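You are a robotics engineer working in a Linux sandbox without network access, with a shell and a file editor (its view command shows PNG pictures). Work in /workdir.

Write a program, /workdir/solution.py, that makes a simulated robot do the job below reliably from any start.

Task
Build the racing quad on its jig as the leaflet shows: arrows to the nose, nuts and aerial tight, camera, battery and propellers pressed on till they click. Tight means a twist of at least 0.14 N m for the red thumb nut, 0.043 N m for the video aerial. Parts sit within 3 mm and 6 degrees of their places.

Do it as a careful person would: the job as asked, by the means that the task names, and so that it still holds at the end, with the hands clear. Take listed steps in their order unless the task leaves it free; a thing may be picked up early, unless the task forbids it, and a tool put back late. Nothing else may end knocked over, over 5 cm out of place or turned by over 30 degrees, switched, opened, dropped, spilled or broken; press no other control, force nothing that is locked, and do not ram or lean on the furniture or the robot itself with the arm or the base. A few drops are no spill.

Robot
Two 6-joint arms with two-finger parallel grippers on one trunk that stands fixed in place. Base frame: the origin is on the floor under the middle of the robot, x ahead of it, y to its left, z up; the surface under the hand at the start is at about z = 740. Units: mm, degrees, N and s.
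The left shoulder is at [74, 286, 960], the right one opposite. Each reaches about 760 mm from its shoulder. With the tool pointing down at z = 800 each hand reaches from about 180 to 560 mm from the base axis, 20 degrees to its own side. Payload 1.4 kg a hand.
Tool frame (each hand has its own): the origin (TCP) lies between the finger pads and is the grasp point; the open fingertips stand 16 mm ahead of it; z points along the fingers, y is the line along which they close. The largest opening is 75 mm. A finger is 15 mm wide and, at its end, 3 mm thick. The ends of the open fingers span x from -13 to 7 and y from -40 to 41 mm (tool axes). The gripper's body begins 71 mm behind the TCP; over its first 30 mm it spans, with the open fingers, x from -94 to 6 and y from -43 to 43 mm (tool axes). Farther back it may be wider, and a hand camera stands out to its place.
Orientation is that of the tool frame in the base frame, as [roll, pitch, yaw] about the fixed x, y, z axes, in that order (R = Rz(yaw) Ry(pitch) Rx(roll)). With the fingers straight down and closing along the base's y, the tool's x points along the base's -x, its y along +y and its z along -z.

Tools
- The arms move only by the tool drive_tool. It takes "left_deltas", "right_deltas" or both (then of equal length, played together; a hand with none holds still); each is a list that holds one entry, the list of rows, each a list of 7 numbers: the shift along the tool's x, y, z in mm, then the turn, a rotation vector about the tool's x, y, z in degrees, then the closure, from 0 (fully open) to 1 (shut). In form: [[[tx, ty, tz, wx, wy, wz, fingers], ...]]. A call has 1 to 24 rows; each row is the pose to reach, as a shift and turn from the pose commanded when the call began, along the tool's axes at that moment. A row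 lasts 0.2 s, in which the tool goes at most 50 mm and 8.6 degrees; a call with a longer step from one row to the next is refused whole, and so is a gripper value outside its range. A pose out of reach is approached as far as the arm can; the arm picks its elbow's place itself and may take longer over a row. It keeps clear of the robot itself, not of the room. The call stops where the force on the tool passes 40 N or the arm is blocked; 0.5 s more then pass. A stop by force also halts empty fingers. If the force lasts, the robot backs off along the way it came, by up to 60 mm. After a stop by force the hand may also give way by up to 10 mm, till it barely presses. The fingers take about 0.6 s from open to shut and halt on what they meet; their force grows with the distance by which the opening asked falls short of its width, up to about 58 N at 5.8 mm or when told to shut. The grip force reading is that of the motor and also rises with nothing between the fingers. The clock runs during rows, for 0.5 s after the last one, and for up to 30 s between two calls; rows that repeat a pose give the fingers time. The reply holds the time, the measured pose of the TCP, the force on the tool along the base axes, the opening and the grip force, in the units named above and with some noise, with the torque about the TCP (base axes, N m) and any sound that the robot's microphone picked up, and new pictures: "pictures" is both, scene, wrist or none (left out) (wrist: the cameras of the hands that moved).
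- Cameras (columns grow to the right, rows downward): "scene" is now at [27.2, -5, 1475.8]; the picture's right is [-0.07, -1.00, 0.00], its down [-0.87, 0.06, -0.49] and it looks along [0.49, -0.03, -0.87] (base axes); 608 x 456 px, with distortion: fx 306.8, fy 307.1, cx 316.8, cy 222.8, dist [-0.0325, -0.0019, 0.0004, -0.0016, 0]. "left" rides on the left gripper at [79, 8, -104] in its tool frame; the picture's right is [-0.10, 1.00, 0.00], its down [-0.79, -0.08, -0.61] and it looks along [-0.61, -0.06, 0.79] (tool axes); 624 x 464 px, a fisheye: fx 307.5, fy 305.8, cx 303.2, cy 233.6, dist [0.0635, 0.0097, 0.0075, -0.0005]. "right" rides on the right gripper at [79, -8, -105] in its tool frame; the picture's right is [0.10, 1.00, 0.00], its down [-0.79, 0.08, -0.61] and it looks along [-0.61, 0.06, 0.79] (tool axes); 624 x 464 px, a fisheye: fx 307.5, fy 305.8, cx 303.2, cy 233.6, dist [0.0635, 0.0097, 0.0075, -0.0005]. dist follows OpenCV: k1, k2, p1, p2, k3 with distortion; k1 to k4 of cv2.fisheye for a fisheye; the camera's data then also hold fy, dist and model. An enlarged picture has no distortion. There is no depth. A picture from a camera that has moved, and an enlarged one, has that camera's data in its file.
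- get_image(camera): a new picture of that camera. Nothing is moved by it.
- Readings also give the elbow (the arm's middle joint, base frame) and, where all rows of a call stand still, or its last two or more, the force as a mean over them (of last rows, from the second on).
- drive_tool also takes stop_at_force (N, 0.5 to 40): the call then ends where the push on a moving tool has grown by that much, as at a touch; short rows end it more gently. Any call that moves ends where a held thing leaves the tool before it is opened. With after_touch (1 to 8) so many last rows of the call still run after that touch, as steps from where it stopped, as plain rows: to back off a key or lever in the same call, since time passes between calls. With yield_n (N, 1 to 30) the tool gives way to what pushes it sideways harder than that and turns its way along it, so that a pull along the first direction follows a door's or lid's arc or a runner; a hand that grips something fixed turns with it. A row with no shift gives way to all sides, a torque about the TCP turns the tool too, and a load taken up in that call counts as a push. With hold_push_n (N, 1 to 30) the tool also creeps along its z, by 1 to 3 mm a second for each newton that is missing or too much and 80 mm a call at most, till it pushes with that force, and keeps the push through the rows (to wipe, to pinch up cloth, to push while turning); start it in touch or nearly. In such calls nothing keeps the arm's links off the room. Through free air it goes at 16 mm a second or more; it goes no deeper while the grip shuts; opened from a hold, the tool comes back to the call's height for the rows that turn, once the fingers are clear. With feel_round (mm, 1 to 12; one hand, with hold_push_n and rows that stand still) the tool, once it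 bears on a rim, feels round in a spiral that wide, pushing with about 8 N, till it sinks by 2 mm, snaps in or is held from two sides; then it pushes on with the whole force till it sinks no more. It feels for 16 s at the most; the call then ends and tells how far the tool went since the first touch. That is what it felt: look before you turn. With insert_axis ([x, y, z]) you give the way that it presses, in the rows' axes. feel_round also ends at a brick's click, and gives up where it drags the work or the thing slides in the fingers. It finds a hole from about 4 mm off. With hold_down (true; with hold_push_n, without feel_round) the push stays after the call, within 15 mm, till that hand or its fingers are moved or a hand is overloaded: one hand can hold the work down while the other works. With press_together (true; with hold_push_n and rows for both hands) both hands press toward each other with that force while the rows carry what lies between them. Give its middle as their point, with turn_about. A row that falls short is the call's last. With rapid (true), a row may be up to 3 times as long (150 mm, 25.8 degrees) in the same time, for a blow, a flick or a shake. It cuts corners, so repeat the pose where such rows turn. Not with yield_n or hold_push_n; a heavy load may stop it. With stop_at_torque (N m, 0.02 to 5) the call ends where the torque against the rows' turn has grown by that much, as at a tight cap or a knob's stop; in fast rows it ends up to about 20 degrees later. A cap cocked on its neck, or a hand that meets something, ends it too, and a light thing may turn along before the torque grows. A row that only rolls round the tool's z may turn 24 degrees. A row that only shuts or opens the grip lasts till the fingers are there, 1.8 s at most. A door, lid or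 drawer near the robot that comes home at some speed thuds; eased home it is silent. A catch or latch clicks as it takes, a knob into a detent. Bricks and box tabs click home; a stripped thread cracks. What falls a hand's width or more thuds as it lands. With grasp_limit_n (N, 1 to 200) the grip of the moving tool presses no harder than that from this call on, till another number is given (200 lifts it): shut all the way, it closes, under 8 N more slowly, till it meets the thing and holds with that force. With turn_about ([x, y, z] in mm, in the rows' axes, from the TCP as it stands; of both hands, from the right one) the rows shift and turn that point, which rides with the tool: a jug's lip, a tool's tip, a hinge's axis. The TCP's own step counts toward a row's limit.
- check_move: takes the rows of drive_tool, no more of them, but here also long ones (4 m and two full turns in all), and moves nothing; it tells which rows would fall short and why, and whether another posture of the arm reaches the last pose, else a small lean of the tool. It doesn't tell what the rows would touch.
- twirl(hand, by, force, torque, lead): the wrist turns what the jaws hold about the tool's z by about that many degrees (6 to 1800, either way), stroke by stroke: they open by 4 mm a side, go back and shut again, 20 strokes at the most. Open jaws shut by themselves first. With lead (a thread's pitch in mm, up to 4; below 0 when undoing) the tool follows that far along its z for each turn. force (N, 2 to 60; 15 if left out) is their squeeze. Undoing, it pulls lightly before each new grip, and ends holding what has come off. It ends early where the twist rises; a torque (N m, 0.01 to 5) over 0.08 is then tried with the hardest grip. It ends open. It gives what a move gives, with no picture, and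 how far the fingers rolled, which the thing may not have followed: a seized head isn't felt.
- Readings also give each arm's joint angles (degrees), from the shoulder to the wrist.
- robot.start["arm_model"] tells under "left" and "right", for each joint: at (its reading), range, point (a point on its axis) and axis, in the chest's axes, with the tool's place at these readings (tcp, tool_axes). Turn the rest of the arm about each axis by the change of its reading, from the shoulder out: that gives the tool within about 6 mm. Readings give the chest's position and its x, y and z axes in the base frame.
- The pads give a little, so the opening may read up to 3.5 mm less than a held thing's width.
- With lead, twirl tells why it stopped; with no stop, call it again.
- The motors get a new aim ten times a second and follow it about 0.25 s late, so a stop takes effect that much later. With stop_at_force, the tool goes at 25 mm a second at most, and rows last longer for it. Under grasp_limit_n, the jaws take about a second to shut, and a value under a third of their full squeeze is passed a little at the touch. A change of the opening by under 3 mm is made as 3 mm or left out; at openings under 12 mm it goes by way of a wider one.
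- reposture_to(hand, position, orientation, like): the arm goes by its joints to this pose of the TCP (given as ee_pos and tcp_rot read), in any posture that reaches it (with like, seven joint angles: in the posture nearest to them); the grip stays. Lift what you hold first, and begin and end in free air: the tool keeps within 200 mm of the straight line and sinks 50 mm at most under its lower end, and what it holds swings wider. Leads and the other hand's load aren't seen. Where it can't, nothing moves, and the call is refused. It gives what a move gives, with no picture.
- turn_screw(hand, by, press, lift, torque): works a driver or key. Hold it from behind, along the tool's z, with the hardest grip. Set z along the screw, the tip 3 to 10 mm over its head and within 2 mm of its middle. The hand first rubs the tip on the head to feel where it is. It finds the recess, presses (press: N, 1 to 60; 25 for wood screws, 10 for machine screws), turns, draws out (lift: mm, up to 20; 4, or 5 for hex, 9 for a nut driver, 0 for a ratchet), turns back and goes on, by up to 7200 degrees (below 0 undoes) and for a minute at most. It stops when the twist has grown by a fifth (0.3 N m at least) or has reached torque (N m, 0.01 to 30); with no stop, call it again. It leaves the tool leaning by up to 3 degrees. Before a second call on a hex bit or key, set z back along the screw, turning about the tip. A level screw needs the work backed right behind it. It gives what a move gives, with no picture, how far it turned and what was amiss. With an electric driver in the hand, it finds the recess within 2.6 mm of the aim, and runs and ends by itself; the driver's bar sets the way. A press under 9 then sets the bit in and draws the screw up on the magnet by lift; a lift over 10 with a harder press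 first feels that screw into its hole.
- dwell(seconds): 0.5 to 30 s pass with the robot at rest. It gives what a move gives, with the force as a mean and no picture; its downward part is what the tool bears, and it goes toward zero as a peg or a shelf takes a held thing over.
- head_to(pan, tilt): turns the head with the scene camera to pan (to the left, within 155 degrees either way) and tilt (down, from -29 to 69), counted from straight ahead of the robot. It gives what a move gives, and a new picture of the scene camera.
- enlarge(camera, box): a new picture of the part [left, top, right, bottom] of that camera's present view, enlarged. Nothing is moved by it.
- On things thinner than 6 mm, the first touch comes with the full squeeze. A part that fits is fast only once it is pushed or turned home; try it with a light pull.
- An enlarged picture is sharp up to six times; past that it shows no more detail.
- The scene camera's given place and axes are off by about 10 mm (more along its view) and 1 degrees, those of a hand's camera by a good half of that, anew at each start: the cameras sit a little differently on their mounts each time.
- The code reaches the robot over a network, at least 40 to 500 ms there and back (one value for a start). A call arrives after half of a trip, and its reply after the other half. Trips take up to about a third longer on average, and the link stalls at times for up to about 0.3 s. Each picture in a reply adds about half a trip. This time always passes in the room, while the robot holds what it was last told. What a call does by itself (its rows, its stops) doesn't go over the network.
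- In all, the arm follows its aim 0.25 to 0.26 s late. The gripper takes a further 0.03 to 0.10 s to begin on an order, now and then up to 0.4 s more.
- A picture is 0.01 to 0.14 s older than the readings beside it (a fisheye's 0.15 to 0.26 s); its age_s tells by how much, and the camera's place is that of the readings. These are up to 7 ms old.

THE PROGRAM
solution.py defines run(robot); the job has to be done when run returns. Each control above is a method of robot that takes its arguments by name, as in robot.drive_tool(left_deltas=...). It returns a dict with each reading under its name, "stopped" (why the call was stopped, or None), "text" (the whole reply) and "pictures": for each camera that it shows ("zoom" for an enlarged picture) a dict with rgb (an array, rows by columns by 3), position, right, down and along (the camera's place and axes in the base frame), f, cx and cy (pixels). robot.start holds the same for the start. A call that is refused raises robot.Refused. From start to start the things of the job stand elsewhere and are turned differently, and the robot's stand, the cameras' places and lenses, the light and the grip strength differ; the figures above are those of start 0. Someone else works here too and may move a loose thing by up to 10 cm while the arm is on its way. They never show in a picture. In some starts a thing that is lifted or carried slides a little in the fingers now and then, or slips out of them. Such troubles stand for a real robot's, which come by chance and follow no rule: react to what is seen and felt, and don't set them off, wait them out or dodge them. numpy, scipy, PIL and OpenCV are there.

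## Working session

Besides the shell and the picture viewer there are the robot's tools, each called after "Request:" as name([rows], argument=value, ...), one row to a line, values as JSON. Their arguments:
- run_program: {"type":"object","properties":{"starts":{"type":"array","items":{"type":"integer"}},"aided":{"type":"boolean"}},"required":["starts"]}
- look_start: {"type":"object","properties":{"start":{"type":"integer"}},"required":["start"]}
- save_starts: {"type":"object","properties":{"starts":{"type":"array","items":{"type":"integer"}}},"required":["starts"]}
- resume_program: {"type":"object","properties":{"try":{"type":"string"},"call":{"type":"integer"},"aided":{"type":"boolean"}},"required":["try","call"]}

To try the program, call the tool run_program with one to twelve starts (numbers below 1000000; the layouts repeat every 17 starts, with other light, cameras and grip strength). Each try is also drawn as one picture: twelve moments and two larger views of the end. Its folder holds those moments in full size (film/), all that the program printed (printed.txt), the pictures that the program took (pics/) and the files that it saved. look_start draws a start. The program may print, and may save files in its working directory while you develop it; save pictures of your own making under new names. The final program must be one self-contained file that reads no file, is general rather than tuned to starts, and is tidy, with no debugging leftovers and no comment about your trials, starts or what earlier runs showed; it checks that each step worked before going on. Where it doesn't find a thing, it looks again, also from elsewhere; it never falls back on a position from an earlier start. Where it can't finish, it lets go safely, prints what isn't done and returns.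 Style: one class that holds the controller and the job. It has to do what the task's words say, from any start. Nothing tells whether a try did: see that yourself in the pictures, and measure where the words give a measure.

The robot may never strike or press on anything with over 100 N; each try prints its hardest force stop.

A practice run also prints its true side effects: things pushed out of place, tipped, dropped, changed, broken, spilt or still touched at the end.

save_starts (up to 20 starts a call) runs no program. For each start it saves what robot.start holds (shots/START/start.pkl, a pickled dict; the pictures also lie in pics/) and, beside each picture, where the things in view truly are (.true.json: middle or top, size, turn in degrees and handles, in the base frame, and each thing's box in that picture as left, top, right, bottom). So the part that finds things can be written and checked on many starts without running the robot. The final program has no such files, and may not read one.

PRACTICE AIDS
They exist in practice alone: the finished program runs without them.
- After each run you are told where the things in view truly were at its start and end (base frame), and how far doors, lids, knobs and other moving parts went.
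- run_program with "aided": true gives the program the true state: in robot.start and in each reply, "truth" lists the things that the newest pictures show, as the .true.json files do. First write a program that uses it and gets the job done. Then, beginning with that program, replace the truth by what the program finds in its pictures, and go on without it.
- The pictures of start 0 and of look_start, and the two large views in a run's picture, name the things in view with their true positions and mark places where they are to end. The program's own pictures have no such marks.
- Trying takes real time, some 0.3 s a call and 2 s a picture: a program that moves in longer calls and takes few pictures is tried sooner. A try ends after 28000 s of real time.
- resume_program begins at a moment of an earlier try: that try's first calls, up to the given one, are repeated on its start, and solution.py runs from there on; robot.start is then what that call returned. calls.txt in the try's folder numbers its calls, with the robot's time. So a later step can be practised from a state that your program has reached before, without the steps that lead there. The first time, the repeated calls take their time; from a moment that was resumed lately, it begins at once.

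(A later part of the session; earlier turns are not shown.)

```bash
cd /workdir; cat src/a_geometry.py src/b_solids.py src/c_parts.py
```

```text
"""Builds the racing quad on its jig.

Every part is known as a small solid model.  The head camera finds the parts; the hand
cameras fit the models to the edges in their pictures, which tells where a part lies, how
it sits in the fingers and where its seat is.  The same fits keep correcting the arms'
readings.  Lengths are in mm, angles in degrees, poses are 4 x 4 matrices.
"""
from types import SimpleNamespace as Record

import cv2
import numpy as np
from scipy.spatial import ConvexHull
from scipy.spatial.transform import Rotation

cv2.setNumThreads(1)

# ---------------------------------------------------------------- poses

UP = np.array([0.0, 0.0, 1.0])
TABLE_Z = 740.0


def turn(axes, degrees):
    return Rotation.from_euler(axes, degrees, degrees=True).as_matrix()


def pose(position=(0, 0, 0), rotation=np.eye(3)):
    T = np.eye(4)
    T[:3, :3], T[:3, 3] = rotation, position
    return T


def flat(x, y, z, yaw=0.0):
    return pose((x, y, z), turn("z", yaw))


def inverse(T):
    return pose(-T[:3, :3].T @ T[:3, 3], T[:3, :3].T)


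def carry(T, points):
    return np.asarray(points, float) @ T[:3, :3].T + T[:3, 3]


def shifted(T, shift):
    return pose(shift) @ T


def raised(T, height):
    return shifted(T, (0, 0, height))


def step_of(T):
    """A pose as six numbers: its shift and its rotation vector."""
    return np.r_[T[:3, 3], Rotation.from_matrix(T[:3, :3]).as_rotvec(degrees=True)]


def pose_of(step):
    return pose(step[:3], Rotation.from_rotvec(step[3:], degrees=True).as_matrix())


def yaw_of(T):
    return np.degrees(np.arctan2(T[1, 0], T[0, 0]))


def tilt_of(T):
    return np.degrees(np.arccos(np.clip(T[2, 2], -1, 1)))


def wrap(angle, period=360.0):
    return (angle + period / 2) % period - period / 2


def norm(v):
    return np.linalg.norm(v, axis=-1)


def unit(v):
    return v / np.maximum(norm(v), 1e-9)[..., None]


def dot(a, b):
    return (a * b).sum(-1)


# ---------------------------------------------------------------- solid models
# A shape is a set of convex solids, pierced by upright holes.  Its edges are kept as rows of
# (centre, tangent, outward direction, radius of the rounding, reach of the rounding, side).

MAX_FACES = 40


def edge_rows(points, tangent, normal_a, normal_b, bevel):
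    points, tangent, normal_a, normal_b = np.broadcast_arrays(points, tangent, normal_a, normal_b)
    outward = unit(normal_a + normal_b)
    reach = dot(outward, normal_a)[:, None]
    centre = points - outward * bevel / reach
    return np.hstack([centre, tangent, outward, 0 * reach + bevel, reach, 0 * reach])


def along(a, b, spacing=1.5):
    count = max(1, round(norm(b - a) / spacing + 0.013))
    return a + (b - a) * ((np.arange(count) + 0.5) / count)[:, None]


def rim(x, y, radius, z, slope_a, slope_b, bevel=0.0):
    """A round edge between two faces whose normals are given as (outward, upward)."""
    count = max(12, round(4 * radius + 0.013))
    angle = np.arange(count) * 2 * np.pi / count
    out = np.c_[np.cos(angle), np.sin(angle), 0 * angle]
    return edge_rows(out * radius + (x, y, z), np.cross(UP, out), out * slope_a[0] + UP * slope_a[1],
                     out * slope_b[0] + UP * slope_b[1], bevel)


def solid(corners, colour, edges):
    hull = ConvexHull(corners)
    faces = hull.equations[np.unique(hull.equations.round(4) + 0.0, axis=0, return_index=True)[1]]
    return Record(corners=np.asarray(corners, float), faces=faces, colour=colour, edges=edges)


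def slab(outline, z0, z1, colour, bevel=0.0):
    """A convex outline, given anticlockwise, drawn up from z0 to z1."""
    foot = np.c_[outline, np.full(len(outline), z0)]
    top = foot + UP * (z1 - z0)
    tangents = unit(np.roll(foot, -1, 0) - foot)
    normals = np.cross(tangents, UP)
    edges = []
    for i in range(len(foot)):
        j = (i + 1) % len(foot)
        edges.append(edge_rows(along(top[i], top[j]), tangents[i], normals[i], UP, bevel))
        if z1 - z0 > 0.5:
            edges.append(edge_rows(along(foot[i], foot[j]), tangents[i], normals[i], -UP, bevel))
            edges.append(edge_rows(along(foot[j], top[j]), UP, normals[i], normals[j], bevel))
    return solid(np.vstack([foot, top]), colour, np.vstack(edges))


def box(x0, x1, y0, y1, z0, z1, colour, bevel=0.0):
    return slab([(x0, y0), (x1, y0), (x1, y1), (x0, y1)], z0, z1, colour, bevel)


def rounded(half_x, half_y, radius):
    """The outline of a rectangle with round corners."""
    angles = np.radians([(quarter + t) * 90 for quarter in range(4) for t in (0, 0.25, 0.5, 0.75, 1)])
    signs = np.repeat([(1, 1), (-1, 1), (-1, -1), (1, -1)], 5, 0)
    return signs * (half_x - radius, half_y - radius) + radius * np.c_[np.cos(angles), np.sin(angles)]


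def lathed(x, y, profile, colour, bevel=0.0):
    """A convex round body on an upright axis; the profile lists (radius, z) from below."""
    profile = np.array(profile, float)
    runs = unit(np.diff(profile, axis=0))
    slopes = [(0, -1), *np.c_[runs[:, 1], -runs[:, 0]], (0, 1)]
    edges = [rim(x, y, r, z, slopes[i], slopes[i + 1], bevel) for i, (r, z) in enumerate(profile)]
    for a, b in zip(profile, profile[1:]):
        edges += [[(x, y, z, 0, 0, 1, 0, 0, 0, r, 1, side) for r, z in along(a, b) for side in (-1, 1)]]
    sides = 16 if len(profile) < 3 else 12
    angle = np.arange(sides) * 2 * np.pi / sides
    corners = [(x + 1.01 * r * np.cos(a), y + 1.01 * r * np.sin(a), z) for r, z in profile for a in angle]
    return solid(corners, colour, np.vstack(edges))


def disc(x, y, radius, z0, z1, colour, bevel=0.0):
    return lathed(x, y, [(radius, z0), (radius, z1)], colour, bevel)


def faceted(corners, colour, bevel=0.0):
    """The convex hull of some corners."""
    hull, edges = ConvexHull(corners), []
    for i, triangle in enumerate(hull.simplices):
        for k, j in enumerate(hull.neighbors[i]):
            normal_a, normal_b = hull.equations[[i, j], :3]
            if j > i and normal_a @ normal_b < 0.97:
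                a, b = hull.points[np.delete(triangle, k)]
                edges.append(edge_rows(along(a, b, 1.0), unit(b - a), normal_a, normal_b, bevel))
    return solid(corners, colour, np.vstack(edges))


def moved(piece, T):
    edges = piece.edges.copy()
    edges[:, :3] = carry(T, edges[:, :3])
    edges[:, 3:6], edges[:, 6:9] = edges[:, 3:6] @ T[:3, :3].T, edges[:, 6:9] @ T[:3, :3].T
    return solid(carry(T, piece.corners), piece.colour, edges)


def arrow(x0, x1, x2, y, half_shaft, half_head, z, colour):
    """A printed arrow that points along x."""
    return [box(x0, x1, y - half_shaft, y + half_shaft, z - 0.3, z + 0.05, colour),
            slab([(x1, y - half_head), (x2, y), (x1, y + half_head)], z - 0.3, z + 0.05, colour)]


def shape(solids, holes=()):
    """Joins solids; a hole is (x, y, radius, foot z, top z)."""
    faces = np.tile([0, 0, 0, -1.0], (len(solids), max(len(s.faces) for s in solids), 1))
    for k, s in enumerate(solids):
        faces[k, :len(s.faces)] = s.faces
    edges = [s.edges for s in solids]
    for x, y, radius, z0, z1 in holes:
        edges += [rim(x, y, radius, z1, (-1, 0), (0, 1)), rim(x, y, radius, z0, (-1, 0), (0, -1))]
    middles = np.array([(s.corners.min(0) + s.corners.max(0)) / 2 for s in solids])
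    radii = np.array([norm(s.corners - m).max() for s, m in zip(solids, middles)])
    corners = np.vstack([s.corners for s in solids])
    middle = (corners.min(0) + corners.max(0)) / 2
    return Record(solids=solids, faces=faces, colours=np.array([s.colour for s in solids], float), holes=holes,
                  edges=np.vstack(edges), middles=middles, radii=radii, corners=corners, middle=middle,
                  radius=norm(corners - middle).max())


def cast(form, eye, rays):
    """How far each ray from the eye goes till it meets the shape, and the colour and normal there."""
    depth, colour, normal = np.full(len(rays), np.inf), np.zeros((len(rays), 3)), np.zeros((len(rays), 3))
    offsets = form.middles - eye
    ray, piece = np.nonzero(dot(offsets, offsets) - (rays @ offsets.T) ** 2 < form.radii ** 2)
    if not len(ray):
        return depth, colour, normal
    faces, ways = form.faces[piece], rays[ray]
    rate = np.einsum("nkj,nj->nk", faces[..., :3], ways)
    rate[rate == 0] = 1e-12
    crossing = -(form.faces[..., :3] @ eye + form.faces[..., 3])[piece] / rate
    entries = np.where(rate < 0, crossing, -np.inf)
    face = entries.argmax(1)
    enter, leave = entries.max(1), np.where(rate > 0, crossing, np.inf).min(1)
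    normals = faces[np.arange(len(ray)), face, :3]
    for x, y, radius, _, _ in form.holes:
        start = eye[:2] - (x, y)
        inside = norm(start + ways[:, :2] * np.maximum(enter, 0)[:, None]) < radius
        a, b = dot(ways[inside, :2], ways[inside, :2]) + 1e-12, ways[inside, :2] @ start
        enter[inside] = (np.sqrt(np.maximum(b * b - a * (start @ start - radius ** 2), 0)) - b) / a
        normals[inside] = -UP
    hits = np.nonzero((enter < leave) & (enter > 0))[0]
    hits = hits[np.argsort(-enter[hits])]
    depth[ray[hits]], colour[ray[hits]], normal[ray[hits]] = enter[hits], form.colours[piece[hits]], normals[hits]
    return depth, colour, normal


def edge_points(form, eye):
    """Where the shape's edges show from the eye: points, tangents, and which of them are outlines."""
    centre, tangent, outward = form.edges[:, :3], form.edges[:, 3:6], form.edges[:, 6:9]
    radius, reach, side = form.edges[:, 9:].T
    sight = unit(centre - eye)
    across = unit(np.cross(tangent, sight))
    lean = dot(across, outward)
    across *= np.where(side != 0, side, np.sign(lean))[:, None]
    outline = (side != 0) | (np.abs(lean) > reach)
    points = centre + radius[:, None] * np.where(outline[:, None], across, outward)
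    usable = (outline | (dot(outward, sight) < 0)) & (np.abs(dot(tangent, sight)) < 0.97)
    return Record(points=points, tangent=tangent, across=across, outline=outline, usable=usable,
                  bevel=np.where(side != 0, 0, radius))


# ---------------------------------------------------------------- the kit
# Each part's frame has its origin on its underside, z up, and x towards the nose (an arm's: towards its motor).

TABLE_BLUE, WOOD, GREY, BLACK = (130, 168, 198), (190, 170, 130), (102, 107, 120), (30, 31, 36)
ORANGE, RED, BLUE, YELLOW = (200, 95, 30), (165, 28, 30), (20, 65, 160), (190, 150, 30)
GREEN, PURPLE, TEAL, BRASS = (45, 125, 45), (88, 35, 150), (20, 125, 135), (175, 125, 25)
WHITE, STEEL, SLATE, DARK_STEEL = (200, 204, 204), (172, 176, 184), (68, 96, 135), (85, 87, 92)
CORNERS = ((1, 1), (-1, 1), (-1, -1), (1, -1))


def jig_shape():
    h, t, top, m = v('j.h', 93), v('j.t', 6), v('j.top', 22), v('j.m', 73)
    return shape([
        box(-h, h, -h, h, 0, t, WOOD, v('j.b', 0.5)),
        box(-v('j.bl', 85), v('j.bl', 85), -v('j.bw', 13), v('j.bw', 13), t, top, GREY, v('j.b', 0.5)),
        *[disc(m * i, m * j, v('j.r', 10.5), t, v('j.ph', 25), GREY, v('j.b2', 0.3)) for i, j in CORNERS],
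        *[lathed(v('j.px', 38) * i, v('j.py', 8), [(2, top), (2, top + 4), (0.9, top + v('j.pin', 7))], GREY) for i in (-1, 1)],
        *arrow(v('j.a0', 7), v('j.a1', 24), v('j.a2', 40), v('j.ay', -69), v('j.as', 4.5), v('j.ah', 11.5), t, ORANGE),
        *[disc(v('j.sx', 45) * i, v('j.sy', 83) * i, v('j.sr', 2.8), t - 0.3, t + 0.1, STEEL) for i in (-1, 1)]])


def bottom_plate_shape():
    t, w, e = v('b.t', 3), v('b.w', 19), v('b.e', 11.8)
    x0, x1, x2, x3 = v('b.x0', -88), v('b.x1', -70.5), v('b.x2', 76), v('b.x3', 91)
    wing = [(v('b.w0', 34), w - 1), (v('b.w1', 31.8), v('b.wy1', 27.5)), (v('b.w2', 30.2), v('b.wy2', 30)), (v('b.w3', 27), 31)]
    wing += [(-x, y) for x, y in wing[::-1]]
    c0, c1, cw, ch, wall = v('b.c0', 66), v('b.c1', 90), v('b.cw', 12.5), v('b.ch', 18), v('b.wall', 2.5)
    stud, sma = v('b.stud', 50), v('b.sma', -79)
    return shape([
        slab([(x0, -e), (x1, -w), (x2, -w), (x3, -v('b.e2', 11.8)), (x3, v('b.e2', 11.8)), (x2, w), (x1, w), (x0, e)], 0, t, BLACK),
        slab(wing + [(-x, -y) for x, y in wing], 0, t, BLACK),
        *[lathed(15.25 * i, 15.25 * j, [(v('b.pr', 1.5), t), (v('b.pr', 1.5), v('b.p1', 38)), (v('b.pt', 0.7), v('b.p2', 42))], DARK_STEEL) for i, j in CORNERS],
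        *[lathed(v('b.q', 25.5) * i, v('b.q', 25.5) * j, [(v('b.qr', 2), t), (v('b.qr', 2), v('b.q1', 8)), (0.9, v('b.q2', 12))], DARK_STEEL) for i, j in CORNERS],
        *[disc(stud * i, 0, v('b.sr', 3), t, v('b.s1', 45), DARK_STEEL) for i in (-1, 1)],
        *[lathed(stud * i, 0, [(v('b.sr2', 3), v('b.s1', 45)), (v('b.sr2', 3), v('b.s2', 55.5)), (v('b.sr3', 2), v('b.s3', 57))], STEEL) for i in (-1, 1)],
        box(sma - v('b.kx', 8), sma + v('b.kx', 8), -v('b.ky', 9), v('b.ky', 9), t, v('b.kz', 15), (135, 137, 138), v('b.kb', 1.2)),
        lathed(sma, 0, [(v('b.mr', 3), v('b.kz', 15)), (v('b.mr', 3), v('b.m1', 22)), (v('b.mr2', 2), v('b.m2', 23))], BRASS),
        box(c0, c1, cw - wall, cw, t, ch, ORANGE, 0.3), box(c0, c1, -cw, wall - cw, t, ch, ORANGE, 0.3),
        box(c0, c0 + wall, wall - cw, cw - wall, t, v('b.ch1', 18), ORANGE, 0.3),
        box(c1 - wall, c1, wall - cw, cw - wall, t, v('b.ch2', 8), ORANGE, 0.3)],
        [(v('b.hx', 38) * i, v('b.hy', 8), v('b.hr', 2.4), 0, t) for i in (-1, 1)])


def arm_shape(colour):
    t, w, m = v('a.t', 5), v('a.w', 7), v('a.m', 82)
    r = v('a.r', 12)
    return shape([
        box(v('a.x0', -7.5), m - 10, -w, w, 0, t, colour, v('a.b', 0.3)),
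        disc(m, 0, v('a.pad', 14), 0, t, colour, v('a.b', 0.3)),
        disc(m, 0, v('a.r0', 11), t, v('a.z0', 8), DARK_STEEL),
        disc(m, 0, r, v('a.z0', 8), v('a.z1', 10), STEEL), disc(m, 0, r, v('a.z1', 10), v('a.z2', 17), colour),
        lathed(m, 0, [(r, v('a.z2', 17)), (r, v('a.z3', 19)), (v('a.r3', 11.2), v('a.z4', 20))], STEEL),
        lathed(m, 0, [(v('a.sr', 2.5), v('a.z4', 20)), (v('a.sr', 2.5), v('a.s1', 27)), (v('a.st', 1.2), 30)], (140, 144, 150)),
        box(v('a.c0', 19), v('a.c1', 25.5), -v('a.cw', 4), v('a.cw', 4), t, v('a.cz', 7.5), BLACK, 0.3),
        box(v('a.c1', 25.5), m - 10, -v('a.lw', 2.4), v('a.lw', 2.4), t, v('a.lz', 6.5), BLACK, 0.6)],
        [(0, 0, v('a.h0', 2), 0, t), (v('a.hx', 14.4), 0, v('a.h1', 2.5), 0, t)])


def board_shape(colour, ink):
    h, z0, z1, c, top = v('d.h', 18), v('d.z0', 2), v('d.z1', 3.6), v('d.c', 10), v('d.top', 11)
    return shape([
        box(-h, h, -h, h, z0, z1, colour),
        box(-v('d.cx', 10), v('d.cx', 10), -c, c, z1, top, colour, v('d.b', 0.5)),
        *[disc(15.25 * i, 15.25 * j, v('d.r', 3.75), 0, v('d.gz', 12), BLACK, v('d.gb', 0.3)) for i, j in CORNERS],
        box(v('d.w0', -16.5), v('d.w1', -12), -v('d.ww', 6), v('d.ww', 6), z1, v('d.wz', 7), WHITE, 0.3),
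        box(v('d.k0', 12), v('d.k1', 16.5), -v('d.kw', 6), v('d.kw', 6), z1, v('d.kz', 6), BLACK, 0.3),
        *arrow(v('d.a0', -7.5), v('d.a1', 0), v('d.a2', 8), 0, v('d.as', 2.2), v('d.ah', 5.5), top, ink)],
        [(15.25 * i, 15.25 * j, v('d.hr', 2), 0, v('d.gz', 12)) for i, j in CORNERS])


def top_plate_shape():
    t, y0, y1, x0, x1 = v('t.t', 3), v('t.y0', 15.5), v('t.y1', 18.5), v('t.x0', 30), v('t.x1', 33)
    return shape([
        slab(rounded(v('t.l', 63), v('t.w', 19), v('t.r', 8)), 0, t, BLACK),
        *[box(-v('t.cl', 22), v('t.cl', 22), *sorted((y0 * i, y1 * i)), t, v('t.cz', 11), ORANGE, v('t.b', 0.5)) for i in (-1, 1)],
        *[box(*sorted((x0 * i, x1 * i)), -v('t.ew', 8), v('t.ew', 8), t, v('t.ez', 9), ORANGE, v('t.b', 0.5)) for i in (-1, 1)]],
        [(v('t.hx', 50) * i, 0, v('t.hr', 3.4), 0, t) for i in (-1, 1)])


def sleeve_shape():
    return shape([disc(0, 0, v('s.r', 6), 0, 42, STEEL, v('s.b', 0.5))], [(0, 0, v('s.hr', 3.3), 0, 42)])


def nut_shape():
    return shape([disc(0, 0, v('n.r', 9.8), 0, v('n.z', 14), RED, v('n.b', 0.3))], [(0, 0, v('n.hr', 3), 0, v('n.z', 14))])


def aerial_shape():
    z0, z1 = v('e.z0', 10), v('e.z1', 44)
    return shape([disc(0, 0, v('e.r0', 5.5), 0, z0, BRASS, 0.5), disc(0, 0, v('e.r1', 2.5), z0, z1, BLACK),
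                  lathed(0, 0, [(v('e.r2', 9), z1), (v('e.r2', 9), v('e.z2', 58)), (v('e.r3', 7.5), v('e.z3', 60))], TEAL)])


def camera_shape():
    lens = moved(disc(0, 0, v('c.r', 6), v('c.l', 9.5), v('c.lx', 17), BLACK, 0.5), pose((0, 0, v('c.lz', 15)), turn("y", 90)))
    return shape([box(-v('c.l', 9.5), v('c.l', 9.5), -v('c.w', 9.5), v('c.w', 9.5), 0, v('c.z', 26), WHITE, v('c.b', 1.2)), lens])


def battery_shape():
    l, w, z = v('y.l', 29.5), v('y.w', 15), v('y.z', 28)
    return shape([box(-l, l, -w, w, 0, z, SLATE, v('y.b', 1.8))])


def propeller_shape(colour):
    half = [(6, -2.5), (v('p.x1', 22), -v('p.w1', 6)), (v('p.x2', 38), -v('p.w2', 5)), (v('p.l', 51), -0.8)]
    outline = half + [(x, -y) for x, y in half[::-1]]
    blade = slab(outline, v('p.z0', 4.5), v('p.z1', 5.5), colour)
    return shape([disc(0, 0, v('p.r', 7), 0, v('p.z', 10), colour, v('p.b', 0.4)), blade, moved(blade, flat(0, 0, 0, 180))],
                 [(0, 0, v('p.hr', 2.6), 0, v('p.z', 10))])


def tray_shape():
    return shape([box(-v('r.l', 68), v('r.l', 68), -v('r.w', 75), v('r.w', 75), 0, v('r.t', 4), WOOD, 0.5),
                  *[box(v('r.x', 45) * i - v('r.rw', 4), v('r.x', 45) * i + v('r.rw', 4), -v('r.rl', 70), v('r.rl', 70), v('r.t', 4), 14, WOOD, 0.5) for i in (-1, 1)]])


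def rack_shape():
    return shape([box(-v('k.l', 72), v('k.l', 72), -v('k.w', 16), v('k.w', 16), 0, 6, WOOD, 0.5)])


def make_forms():
    return {"jig": jig_shape(), "bottom plate": bottom_plate_shape(), "top plate": top_plate_shape(),
            "green arm": arm_shape(GREEN), "purple arm": arm_shape(PURPLE),
            "red board": board_shape(RED, WHITE), "blue board": board_shape(BLUE, WHITE),
            "yellow board": board_shape(YELLOW, BLACK), "sleeve": sleeve_shape(), "nut": nut_shape(),
            "aerial": aerial_shape(), "camera": camera_shape(), "battery": battery_shape(),
            "green propeller": propeller_shape(GREEN), "purple propeller": propeller_shape(PURPLE),
            "tray": tray_shape(), "rack": rack_shape()}
```

```bash
cd /workdir; cat src/d_vision.py dev/lib.py dev/ba.py dev/t1.py dev/t2.py dev/kin.py
```

```text
# ---------------------------------------------------------------- fitting models to pictures
# A body is a shape with a pose T, and what is believed of that pose: a mean (prior) and a
# covariance (spread) of the six-number step from it.  A view is a picture whose camera is such a body.

OPPONENT = np.array([[0.3, 0.3, 0.3], [0.707, -0.707, 0], [0.408, 0.408, -0.816]])


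def spread_of(xy, z, tilt, yaw):
    return np.diag(np.square([xy, xy, z, tilt, tilt, yaw]))


def body(name, form, T, spread=None):
    return Record(name=name, form=form, T=T, prior=T, spread=spread, score=0.0, seen=0)


def settle(thing, T, spread):
    thing.T, thing.prior, thing.spread = T, T, spread


def tone(rgb):
    """Colours as brightness and two hues, in which a change of light is only an offset."""
    return (np.log(np.asarray(rgb, np.float32) + 10) @ OPPONENT.T).astype(np.float32)


def camera_pose(picture):
    return pose(picture["position"], np.array([picture["right"], picture["down"], picture["along"]]).T)


def make_view(picture, T=None, spread=None):
    rgb = picture["rgb"].astype(np.float32)
    view = body("view", None, camera_pose(picture) if T is None else T, spread)
    view.f, view.centre, view.size = picture["f"], np.array([picture["cx"], picture["cy"]]), np.array(rgb.shape[1::-1])
    view.rgb, view.tones = cv2.GaussianBlur(rgb, (0, 0), 0.6), tone(cv2.GaussianBlur(rgb, (0, 0), 1.0))
    return view


def pixels(view, points):
    local = carry(inverse(view.T), points)
    return view.centre + view.f * local[..., :2] / np.maximum(local[..., 2:], 1e-3)


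def sight_lines(view, uv):
    xy = (np.asarray(uv, float) - view.centre) / view.f
    return unit(np.concatenate([xy, np.ones_like(xy[..., :1])], -1)) @ view.T[:3, :3].T


def on_plane(view, uv, z):
    rays = sight_lines(view, uv)
    return view.T[:3, 3] + rays * (z - view.T[2, 3]) / np.minimum(rays[..., 2:], -1e-3)


def in_frame(view, uv, margin=0):
    return ((uv >= margin) & (uv <= view.size - 1 - margin)).all(-1)


def read_pixels(image, uv):
    uv = uv.astype(np.float32)
    grid = uv.reshape(len(uv), -1, 2)
    found = cv2.remap(image, grid, None, cv2.INTER_LINEAR, borderMode=cv2.BORDER_REPLICATE)
    return found.reshape(*uv.shape[:-1], *image.shape[2:])


def trace(scene, eye, rays):
    """What the rays meet among the bodies or on the table: depth, shaded colour and which body."""
    depth = (TABLE_Z - eye[2]) / np.minimum(rays[:, 2], -1e-3)
    colour, owner = np.tile(np.array(TABLE_BLUE, float), (len(rays), 1)), np.full(len(rays), -1)
    for k, thing in enumerate(scene):
        back = inverse(thing.T)
        local_eye, local_rays = carry(back, eye), rays @ back[:3, :3].T
        offset = thing.form.middle - local_eye
        near = np.nonzero(offset @ offset - (local_rays @ offset) ** 2 < thing.form.radius ** 2)[0]
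        if len(near):
            d, c, n = cast(thing.form, local_eye, local_rays[near])
            first = (d < depth[near]) | (np.isfinite(d) & (owner[near] < 0))
            shade = 0.58 + 0.42 * (n[first] @ thing.T[2, :3]).clip(-0.6, 1)
            depth[near[first]], colour[near[first]], owner[near[first]] = d[first], c[first] * shade[:, None], k
    return depth, colour, owner


def visible_edges(view, thing, scene, most=400):
    """Samples of the body's edges that should show in the view, with the tones on their two sides."""
    eye = view.T[:3, 3]
    edge = edge_points(thing.form, carry(inverse(thing.T), eye))
    index = np.nonzero(edge.usable & in_frame(view, pixels(view, carry(thing.T, edge.points)), 4))[0]
    if len(index) > 3 * most:
        index = index[np.linspace(0, len(index) - 1, 3 * most).astype(int)]
    points, across = carry(thing.T, edge.points[index]), edge.across[index] @ thing.T[:3, :3].T
    distance = norm(points - eye)
    gap = np.maximum(1.5 * distance / view.f, 0.35 + 0.45 * edge.bevel[index])
    sides = np.vstack([points - across * gap[:, None], points + across * gap[:, None]])
    scene = [thing] + [other for other in scene if other is not thing]
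    depth, colour, owner = trace(scene, eye, unit(sides - eye))
    depth, tones, owner = depth.reshape(2, -1) - distance, tone(colour).reshape(2, -1, 3), owner.reshape(2, -1)
    at_edge = (owner == 0) & (np.abs(depth) < 4 * gap + 0.5)
    keep = np.where(edge.outline[index], at_edge[0] & (depth[1] > -4 * gap - 0.5), at_edge[0] & at_edge[1])
    keep &= norm(tones[1] - tones[0]) > 0.16
    keep = np.nonzero(keep)[0]
    if len(keep) > most:
        keep = keep[np.linspace(0, len(keep) - 1, most).astype(int)]
    index, points = index[keep], points[keep]
    uv = pixels(view, points)
    tangent = unit(pixels(view, points + 0.1 * edge.tangent[index] @ thing.T[:3, :3].T) - uv)
    normal = tangent[:, ::-1] * (1, -1)
    normal *= np.sign(dot(normal, pixels(view, points + 0.1 * across[keep]) - uv))[:, None]
    return Record(view=view, thing=thing, index=index, points=edge.points[index], normal=normal,
                  inner=tones[0, keep], outer=tones[1, keep], outline=edge.outline[index])


def likeness(seen, expected):
    """From 0 to 1: how well steps of tone across an edge agree with the expected ones."""
    size = norm(expected)
    share = dot(seen, expected) / size ** 2
    miss = np.sqrt(np.maximum(dot(seen, seen) / size ** 2 - share ** 2, 0))
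    return np.clip(np.minimum(1.6 * share, 1) - 0.9 * miss / np.maximum(share, 0.6), 0, 1)


def find_edges(samples, reach):
    """Looks across each sampled edge, up to reach pixels either way, for its place in the picture."""
    view, normal = samples.view, samples.normal
    uv = pixels(view, carry(samples.thing.T, samples.points))
    offsets = np.arange(-reach - 3, reach + 4)
    line = uv[:, None] + offsets[:, None] * normal[:, None]
    beside = 1.2 * normal[:, None, ::-1] * (1, -1)
    tones = read_pixels(view.tones, line)
    rgb = sum(read_pixels(view.rgb, line + k * beside) for k in (-1, 0, 1)) / 3
    match = likeness(tones[:, 4:] - tones[:, :-4], (samples.outer - samples.inner)[:, None])[:, 1:-1]
    slope = norm(rgb[:, 2:] - rgb[:, :-2])[:, 1:-1]
    before, here, after = slope[:, :-2], slope[:, 1:-1], slope[:, 2:]
    peak = (here >= before) & (here > after)
    merit = match * peak * (0.5 + 0.5 * here / (here.max(1, keepdims=True) + 1e-6))
    best = (merit * (1 - 0.5 * (offsets[3:-3] / (reach + 1)) ** 2)).argmax(1)
    pick = np.arange(len(uv)), best
    fine = 0.5 * (before - after)[pick] / np.minimum((before + after - 2 * here)[pick], -1e-6)
    samples.found = uv + normal * (offsets[3:-3][best] + fine.clip(-0.5, 0.5))[:, None]
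    samples.match = match[pick] * peak[pick] * in_frame(view, samples.found, 2)
    samples.weight = samples.match * np.minimum(here[pick] / 20, 1) * np.where(samples.outline, 1, 0.5)


def misses(samples):
    """How far, in pixels, the found edges lie from the model's, and how that changes with the
    steps of the body and of the camera."""
    view, thing, normal = samples.view, samples.thing, samples.normal
    relative = inverse(view.T) @ thing.T
    local = carry(relative, samples.points)
    xy = local[:, :2] / local[:, 2:]
    pull = np.c_[normal, -dot(normal, xy)] * view.f / local[:, 2:]
    pull_body = pull @ relative[:3, :3]
    return (dot(samples.found - view.centre - view.f * xy, normal),
            np.c_[pull_body, np.radians(np.cross(samples.points, pull_body))],
            -np.c_[pull, np.radians(np.cross(local, pull))])


def fit(views, things, scene, reach=12, most=400):
    """Moves the things and cameras that have a spread till the models lie on the pictures' edges.
    Each gets its remaining covariance as .doubt; each thing gets the share of its edges that
    were found as .score and their number as .seen."""
    free = [b for b in (*views, *things) if b.spread is not None]
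    slot = {id(b): np.arange(6 * k, 6 * k + 6) for k, b in enumerate(free)}
    reaches = [r for r in (40, 24, 14, 8) if r < reach] + [5, 3, 3]
    for k, reach in enumerate([int(reach)] + reaches):
        if k in (0, len(reaches) - 2):
            sets = [visible_edges(view, thing, scene, most) for view in views for thing in things]
            sets = [s for s in sets if len(s.points) > 3]
        for samples in sets:
            find_edges(samples, reach)
        for softness in (0.8 * reach, 0.45 * reach, 0.25 * reach):
            H, g = np.zeros((6 * len(free),) * 2), np.zeros(6 * len(free))
            for b in free:
                info = np.linalg.inv(b.spread)
                H[np.ix_(slot[id(b)], slot[id(b)])] = info
                g[slot[id(b)]] = -info @ step_of(inverse(b.prior) @ b.T)
            for samples in sets:
                miss, by_body, by_camera = misses(samples)
                weight = samples.weight / (1 + (miss / softness) ** 2) ** 2 / (0.5 + softness) ** 2
                movers = [(b, J) for b, J in ((samples.thing, by_body), (samples.view, by_camera)) if id(b) in slot]
                if movers:
                    where, J = np.concatenate([slot[id(b)] for b, _ in movers]), np.hstack([J for _, J in movers])
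                    H[np.ix_(where, where)] += J.T @ (J * weight[:, None])
                    g[where] += J.T @ (miss * weight)
            steps = np.linalg.solve(H, g)
            for b in free:
                b.T = b.T @ pose_of(steps[slot[id(b)]])
    doubt = np.linalg.inv(H)
    for b in free:
        b.doubt = doubt[np.ix_(slot[id(b)], slot[id(b)])]
    for thing in things:
        mine = [s for s in sets if s.thing is thing]
        hits = np.concatenate([(s.match > 0.25) & (np.abs(misses(s)[0]) < 1.5) for s in mine] or [[]])
        thing.score, thing.seen = (hits.mean() if len(hits) else 0.0), int(hits.sum())
    return sets


def best_shift(sets, reach, stride):
    """The shift in the picture that lays the sampled edges best on it, and how well they then agree."""
    view = sets[0].view
    uv = np.vstack([pixels(view, carry(s.thing.T, s.points)) for s in sets])
    normal, expected = np.vstack([s.normal for s in sets]), np.vstack([s.outer - s.inner for s in sets])
    keep = np.linspace(0, len(uv) - 1, min(len(uv), 160)).astype(int)
    span = np.arange(-(reach // stride), reach // stride + 1) * stride
    shifts = np.stack(np.meshgrid(span, span), -1).reshape(-1, 2)
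    places, gap = uv[keep, None] + shifts, normal[keep, None] * (1.2 + 0.6 * stride)
    steps = read_pixels(view.tones, places + gap) - read_pixels(view.tones, places - gap)
    agreement = likeness(steps, expected[keep, None]).mean(0)
    return shifts[agreement.argmax()], agreement.max()


def swing(view, point, shift):
    """The turn about the camera that moves a point by a shift in the picture."""
    uv = pixels(view, point)
    axis = np.cross(sight_lines(view, uv), sight_lines(view, uv + shift))
    return pose(view.T[:3, 3]) @ pose(rotation=Rotation.from_rotvec(axis).as_matrix()) @ pose(-view.T[:3, 3])

import sys,os,pickle,json,time,glob
os.environ['OMP_NUM_THREADS']='1';os.environ['OPENBLAS_NUM_THREADS']='1'
PAR=json.load(open('/workdir/dev/par.json')) if os.path.exists('/workdir/dev/par.json') else {}
DEF={}
def v(n,d):
    DEF[n]=d
    return PAR.get(n,d)
for _f in sorted(glob.glob('/workdir/src/*.py')): exec(compile(open(_f).read(),_f,'exec'))
np.set_printoptions(precision=2,suppress=True,linewidth=200)
def overlay(view,sets,scale=1,crop=None):
    im=cv2.resize(np.clip(view.rgb,0,255).astype(np.uint8),None,fx=scale,fy=scale,interpolation=cv2.INTER_CUBIC)
    for s in sets:
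        if s.view is not view: continue
        uv=(pixels(view,carry(s.thing.T,s.points))+.5)*scale-.5
        ok=(s.match>.25)&(np.abs(misses(s)[0])<1.5) if hasattr(s,'found') else np.ones(len(uv),bool)
        for p,o in zip(uv,ok): cv2.circle(im,(int(p[0]*16),int(p[1]*16)),14,(0,255,0) if o else (255,0,255),-1,cv2.LINE_AA,4)
    return im
def tile(ims,cols,f):
    h=max(i.shape[0] for i in ims);w=max(i.shape[1] for i in ims)
    M=np.zeros((h*((len(ims)+cols-1)//cols),w*cols,3),np.uint8)
    for k,i in enumerate(ims): M[(k//cols)*h:(k//cols)*h+i.shape[0],(k%cols)*w:(k%cols)*w+i.shape[1]]=i
    cv2.imwrite(f,M[...,::-1])
def undistort(p,f=330,size=(760,620),c=(380,330)):
    u,w=np.meshgrid(np.arange(size[0]),np.arange(size[1]));x=(u-c[0])/f;y=(w-c[1])/f
    r=np.hypot(x,y)+1e-9;t=np.arctan(r);k=p['dist'];t2=t*t
    s=t*(1+t2*(k[0]+t2*(k[1]+t2*(k[2]+t2*k[3]))))/r
    q=dict(p);q.update(rgb=cv2.remap(p['rgb'],(p['cx']+p['f']*x*s).astype('f4'),(p['cy']+p['fy']*y*s).astype('f4'),cv2.INTER_CUBIC),f=f,cx=c[0],cy=c[1]);return q
# bundle adjustment of model parameters. groups = list of (views, world); views with .link share a pose with another
exec(open('/workdir/dev/lib.py').read())
MAKERS={'j':['jig'],'b':['bottom plate'],'t':['top plate'],'a':['green arm','purple arm'],'d':['red board','blue board','yellow board'],'s':['sleeve'],'n':['nut'],'e':['aerial'],'c':['camera'],'y':['battery'],'p':['green propeller','purple propeller'],'r':['tray'],'k':['rack'],'f':['finger']}
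def maker(pre):
    return {'j':jig_shape,'b':bottom_plate_shape,'t':top_plate_shape,'a':lambda:arm_shape(GREEN),'d':lambda:board_shape(RED,WHITE),'s':sleeve_shape,'n':nut_shape,'e':aerial_shape,'c':camera_shape,'y':battery_shape,'p':lambda:propeller_shape(GREEN),'r':tray_shape,'k':rack_shape,'f':lambda:finger_shape()}[pre]()
def ba(groups,names,reaches,sig=1.0,most=700,fixed={}):
    PAR.update(fixed)
    for reach in reaches:
        F=make_forms()
        for V,W in groups:
            for b in W:
                if b.name in F: b.form=F[b.name]
        names=[n for n in names if n not in fixed]
        alt={}
        for n in names:
            base=maker(n[0]);old=PAR.get(n,DEF[n])
            for eps in (1e-3,-1e-3):
                PAR[n]=old+eps;f=maker(n[0]);PAR[n]=old
                if len(f.edges)==len(base.edges): alt[n]=(f,eps);break
        free=[b for V,W in groups for b in (*V,*W) if b.spread is not None and not hasattr(b,'link')]
        slot={id(b):np.arange(6*k,6*k+6) for k,b in enumerate(free)}
        N0=6*len(free);N=N0+len(names)
        sets=[]
        for V,W in groups:
            for view in V:
                for b in W:
                    if getattr(b,'only',view) is not view: continue
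                    s=visible_edges(view,b,[o for o in W if getattr(o,'only',view) is view],most)
                    if len(s.points)>3:
                        find_edges(s,max(3,int(reach*view.f/norm(b.T[:3,3]-view.T[:3,3]))));s.d={}
                        eye=carry(inverse(b.T),view.T[:3,3])
                        for k,n in enumerate(names):
                            if b.name in MAKERS[n[0]] and n in alt:
                                d=(edge_points(alt[n][0],eye).points[s.index]-s.points)/alt[n][1];d[norm(d)>10]=0
                                if np.abs(d).max()>1e-3: s.d[k]=d
                        s.reach=max(3,reach*view.f/norm(b.T[:3,3]-view.T[:3,3]));sets.append(s)
        for soft in (.8,.5,.3,.3):
            H=np.zeros((N,N));g=np.zeros(N)
            for b in free:
                info=np.linalg.inv(b.spread);i=slot[id(b)];H[np.ix_(i,i)]=info;g[i]=-info@step_of(inverse(b.prior)@b.T)
            for k,n in enumerate(names): H[N0+k,N0+k]=1/sig**2;g[N0+k]=-(PAR.get(n,DEF[n])-DEF[n])/sig**2
            for s in sets:
                m,Jb,Jc=misses(s);so=soft*s.reach;w=s.weight/(1+(m/so)**2)**2/(.5+so)**2
                vv=getattr(s.view,'link',s.view)
                mv=[(slot[id(b)],J) for b,J in ((s.thing,Jb),(vv,Jc)) if id(b) in slot]
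                mv+=[([N0+k],dot(Jb[:,:3],d)[:,None]) for k,d in s.d.items()]
                if not mv: continue
                i=np.concatenate([a for a,_ in mv]);J=np.hstack([a for _,a in mv])
                H[np.ix_(i,i)]+=J.T@(J*w[:,None]);g[i]+=J.T@(m*w)
            x=np.linalg.solve(H,g)
            for b in free: b.T=b.T@pose_of(x[slot[id(b)]])
            for V,W in groups:
                for view in V:
                    if hasattr(view,'link'): view.T=view.link.T
            for k,n in enumerate(names): PAR[n]=PAR.get(n,DEF[n])+x[N0+k]
            for s in sets:
                for k,d in s.d.items(): s.points=s.points+d*x[N0+k]
        m=np.concatenate([misses(s)[0][s.match>.25] for s in sets]);print('reach',reach,'n',len(m),'med',np.median(abs(m)).round(3),'in',(abs(m)<1.5).mean().round(3))
    sd=np.sqrt(np.diag(np.linalg.inv(H))[N0:])
    return sets,dict(zip(names,sd))
def report(sd):
    last=None
    for n,s in sd.items():
        print(('\n' if n[0]!=last else '')+f'{n}={PAR[n]:.2f}'+('?' if s>.25 else ''),end=' ');last=n[0]
    print()
def lock(V,W,reach=90,fr=24):
    sets=[s for s in (visible_edges(V,b,W) for b in W) if len(s.points)>3]
    if not sets: return 0
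    best=None;T0=V.T
    for roll in (0,-2,2,-4,4):
        V.T=T0@flat(0,0,0,roll);sh,a=best_shift(sets,reach,4)
        if best is None or a>best[0]: best=a,inverse(swing(V,V.T[:3,3]+200*sight_lines(V,V.size/2),sh))@V.T
    V.T=best[1];keep=[b.spread for b in W]
    for b in W: b.spread=None
    fit([V],W,W,fr)
    for b,k in zip(W,keep): b.spread=k
    n=sum(b.seen for b in W);return n/max(1,sum(b.seen/max(b.score,.01) for b in W)),n
exec(open('/workdir/dev/lib.py').read())
t=time.time();F=make_forms();print(time.time()-t,{k:len(f.edges) for k,f in F.items()})
L=pickle.load(open('/workdir/runs/005_start9/log.pkl','rb'))
def world9():
    def arm(n,x,y,a): return body(n,F[n],flat(x,y,740,a)@flat(-44.3,0,0),spread_of(3,.1,.1,3))
    def B(n,x,y,z,a,s=3,r=3): return body(n,F[n],flat(x,y,z,a),spread_of(s,.1,.1,r))
    return [B('jig',379,35,740,-90),B('bottom plate',242,-204.5,754,-90,.5,1),B('top plate',327,-205,754,-90,.5,1),
     arm('green arm',217,253,89),arm('green arm',306,203,77),arm('purple arm',224,4,173),arm('purple arm',401,240,90),
     B('red board',392,-265,740,-58,.5),B('blue board',325,-344,740,56,.5),B('yellow board',199,-86,740,31,.5),
     B('sleeve',494,-135,746,0,.5),B('sleeve',494,-190,746,0,.5),B('aerial',494,-245,746,0),B('nut',265,-367,740,0,.5),B('nut',417,-305,740,0,8),
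     B('green propeller',367,386,740,-96,.5),B('green propeller',247,113,740,117,.5),B('purple propeller',348,361,740,-103,.5),B('purple propeller',299,442,740,-162,.5),
     B('battery',494,225,740,-90,10,10),B('camera',500,305,740,-90,10,10),B('tray',278,-205,740,-90,5),B('rack',494,-190,740,-90)]
if __name__=='__main__':
    W=world9();ims=[]
    for i in range(4,10):
        V=make_view(L[i][2]['pictures']['zoom'],spread=spread_of(10,10,1,1))
        t=time.time()
        sets=[s for s in (visible_edges(V,b,W) for b in W) if len(s.points)>3]
        sh,a=best_shift(sets,30,2);V.T=inverse(swing(V,on_plane(V,V.size/2,740),sh))@V.T
        t1=time.time()
        sets=fit([V],W,W,8);print(i,sh,a,t1-t,time.time()-t1,step_of(inverse(V.prior)@V.T),[(b.name,round(b.score,2)) for b in W if b.seen])
        ims.append(overlay(V,sets,1.4))
    tile(ims,2,'/workdir/v/a.png')
exec(open('/workdir/dev/ba.py').read())
exec(open('/workdir/dev/t1.py').read().split('\n',1)[1].split("if __name__")[0])
W=world9()
for b in W:
    if b.name=='battery': settle(b,flat(479,275,740,-90),spread_of(8,.1,.1,8))
    if b.name=='camera': settle(b,flat(481,365,740,-90),spread_of(8,.1,.1,8))
V=[make_view(L[i][2]['pictures']['zoom'],spread=spread_of(10,10,1,1)) for i in range(4,10)]
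lock(V[1],W,30,8)
for x in V:
    x.T=V[1].T
    if x is not V[1]: x.link=V[1]
ba([(V,W)],[],[6,4,3])
for b in W:
    if b.name in('battery','camera'):
        sh,a=best_shift([visible_edges(V[0],b,W)],30,1);b.T=shifted(b.T,on_plane(V[0],pixels(V[0],b.T[:3,3])+sh,740)-b.T[:3,3]);b.prior=b.T;print(b.name,b.T[:3,3],a)
names=[n for n in DEF if not n.endswith('b') and n not in ('j.b2','b.pt','b.sr3','b.mr2','a.st')]
sets,sd=ba([(V,W)],names,[3,2,1.5],sig=1)
for i,(n,k,r) in enumerate(L):
    if n=='enlarge' and i>10:
        p=r['pictures']['zoom']
        if p['rgb'].mean()<45: continue
        x=make_view(p,spread=spread_of(10,10,3,3));x.i=i;x.hand=k['camera'];x.q=np.delete(L[i-1][2][x.hand+'_joint angles'],2)
        sc=lock(x,W,160,40)
        E=x.T@inverse(x.prior)
        print(i,x.hand,np.round(sc,2),x.T[:3,3]-x.prior[:3,3],step_of(inverse(x.prior)@x.T)[3:],x.q)
        V.append(x)
pickle.dump((V,W,PAR),open('/workdir/dev/ba9.pkl','wb'))
tile([cv2.resize(overlay(x,[s for s in (visible_edges(x,b,W) for b in W) if len(s.points)]),None,fx=.55,fy=.55,interpolation=cv2.INTER_AREA) for x in V[6:]],5,'/workdir/v/a.png')
import numpy as np, pickle, time, cv2
from scipy.spatial.transform import Rotation as Rot
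SIDE={'left':1,'right':-1}
def pose(p,R):
    T=np.eye(4);T[:3,:3]=R;T[:3,3]=p;return T
def inv(T):
    return pose(-T[:3,:3].T@T[:3,3],T[:3,:3].T)
def rot(ax,d): return Rot.from_euler(ax,d,degrees=True).as_matrix()
DOWN=np.diag([-1.,1,-1])
def toolR(yaw,pitch): return rot('z',yaw)@rot('y',-pitch)@DOWN
LO=np.array([-148,-88,2,-88,2,-118.]);HI=np.array([173,118,175,88,178,118.])
def ik(h,T):
    s=SIDE[h]
    R=T[...,:3,:3];W=T[...,:3,3]+R@np.array([-44.,0,-166.3])-[60,300*s,960]
    a=np.arctan2(W[...,1],W[...,0]);r=np.hypot(W[...,0],W[...,1])
    er=np.stack([np.cos(a),np.sin(a),0*a],-1);et=np.stack([-np.sin(a),np.cos(a),0*a],-1)
    z=R[...,:,2]
    lat=np.arcsin(np.clip((z*et).sum(-1),-1,1))
    pit=np.arctan2((z*er).sum(-1),-z[...,2])
    fw=er*np.cos(pit)[...,None]+np.array([0,0,1.])*np.sin(pit)[...,None]
    roll=np.arctan2(-(R[...,:,1]*fw).sum(-1),-(R[...,:,0]*fw).sum(-1))
    u=r-20-74*np.sin(pit);v=W[...,2]+74*np.cos(pit)
    d=np.hypot(u,v);L1,L2=264.,np.hypot(245,60)
    c=(d*d-L1*L1-L2*L2)/(2*L1*L2)
    e=np.arccos(np.clip(c,-1,1))
    q2=np.arctan2(u,v)-np.arctan2(L2*np.sin(e),L1+L2*np.cos(e))
    q3=e+np.arctan2(60,245)
    q4=np.pi-pit-q2-q3
    q=np.degrees(np.stack([-s*a,q2,q3,q4,np.pi/2+s*lat,s*roll],-1))
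    return q,d
def read(r,h): return pose(r[h+'_ee_pos'],rot('xyz',r[h+'_tcp_rot']))
def campose(p): return pose(p['position'],np.array([p['right'],p['down'],p['along']]).T)
def project(p,Xc):
    Xc=np.asarray(Xc,float)
    x=Xc[...,0]/Xc[...,2];y=Xc[...,1]/Xc[...,2]
    if p.get('model')=='fisheye':
        rr=np.hypot(Xc[...,0],Xc[...,1])+1e-12;t=np.arctan2(rr,Xc[...,2]);k=p['dist'];t2=t*t
        s=t*(1+t2*(k[0]+t2*(k[1]+t2*(k[2]+t2*k[3]))))/rr
        x=Xc[...,0]*s;y=Xc[...,1]*s
    elif p.get('model')=='radial':
        k=p['dist'];r2=x*x+y*y;s=1+r2*(k[0]+r2*(k[1]+r2*k[4]))
        x,y=x*s+2*k[2]*x*y+k[3]*(r2+2*x*x),y*s+k[2]*(r2+2*y*y)+2*k[3]*x*y
    return np.stack([p['cx']+p['f']*x,p['cy']+p.get('fy',p['f'])*y],-1)
def app(T,X): return np.asarray(X,float)@T[:3,:3].T+T[:3,3]
class Dev:
    def __init__(s,robot):
        s.robot=robot;s.r=robot.start;s.log=[('start',{},s.r)]
        s.cmd={h:read(s.r,h) for h in SIDE};s.g={h:0. for h in SIDE}
        s.cam={}
        if 'left' in s.r.get('pictures',{}):
            s.cam={h:inv(s.cmd[h])@campose(s.r['pictures'][h]) for h in SIDE};s.pic={h:s.r['pictures'][h] for h in SIDE}
    def call(s,name,**k):
        t=time.time();r=getattr(s.robot,name)(**k);r['real']=time.time()-t;r['cmd']={h:T.copy() for h,T in s.cmd.items()}
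        if 'left_ee_pos' in r: s.r=r
        s.log.append((name,k,r));return r
    def move(s,h,T,g=None,step=45,n=1,hold=0,**k):
        if g is not None: s.g[h]=g
        D=inv(s.cmd[h])@T;w=Rot.from_matrix(D[:3,:3]).as_rotvec(degrees=True);d=D[:3,3]
        m=max(n,int(max(np.linalg.norm(d)/step,np.linalg.norm(w)/8))+1)
        if m+hold>24:
            s.move(h,s.cmd[h]@pose(d/2,Rot.from_rotvec(w/2,degrees=True).as_matrix()),step=step);return s.move(h,T,step=step,hold=hold,**k)
        rows=[[float(x) for x in (*(d*min(i,m)/m),*(w*min(i,m)/m),s.g[h])] for i in range(1,m+1+hold)]
        s.cmd[h]=T.copy()
        return s.call('drive_tool',**{h+'_deltas':[rows]},**k)
    def save(s): pickle.dump(s.log,open('log.pkl','wb'))
    def rows(s,h,D,step=45,n=1,hold=0):
        w=Rot.from_matrix(D[:3,:3]).as_rotvec(degrees=True);d=D[:3,3]
        m=min(24-hold,max(n,int(max(np.linalg.norm(d)/step,np.linalg.norm(w)/8))+1))
        return [[[float(x) for x in (*(d*min(i,m)/m),*(w*min(i,m)/m),s.g[h])] for i in range(1,m+1+hold)]]
    def go(s,h,T,g=None,step=40,n=1,hold=0,it=1,**k):
        if g is not None: s.g[h]=g
        for i in range(it):
            r=s.call('drive_tool',**{h+'_deltas':s.rows(h,inv(read(s.r,h))@T,step,n if i==0 else 1,hold)},**(k if i==it-1 else {}))
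        return r
    def shift(s,h,d,w=(0,0,0),n=1,hold=0,g=None,**k):
        if g is not None: s.g[h]=g
        R=read(s.r,h)[:3,:3]
        D=pose(R.T@np.array(d,float),Rot.from_rotvec(R.T@np.array(w,float),degrees=True).as_matrix())
        return s.call('drive_tool',**{h+'_deltas':s.rows(h,D,45,n,hold)},**k)
def extra(r):
    std=lambda l: l.split(':')[0].split('_')[0] in('time','left','right','chest position','chest axes','head pan, tilt','stops so far') or 'joints allow' in l
    return [l for l in r['text'].split('\n') if not std(l)]
```

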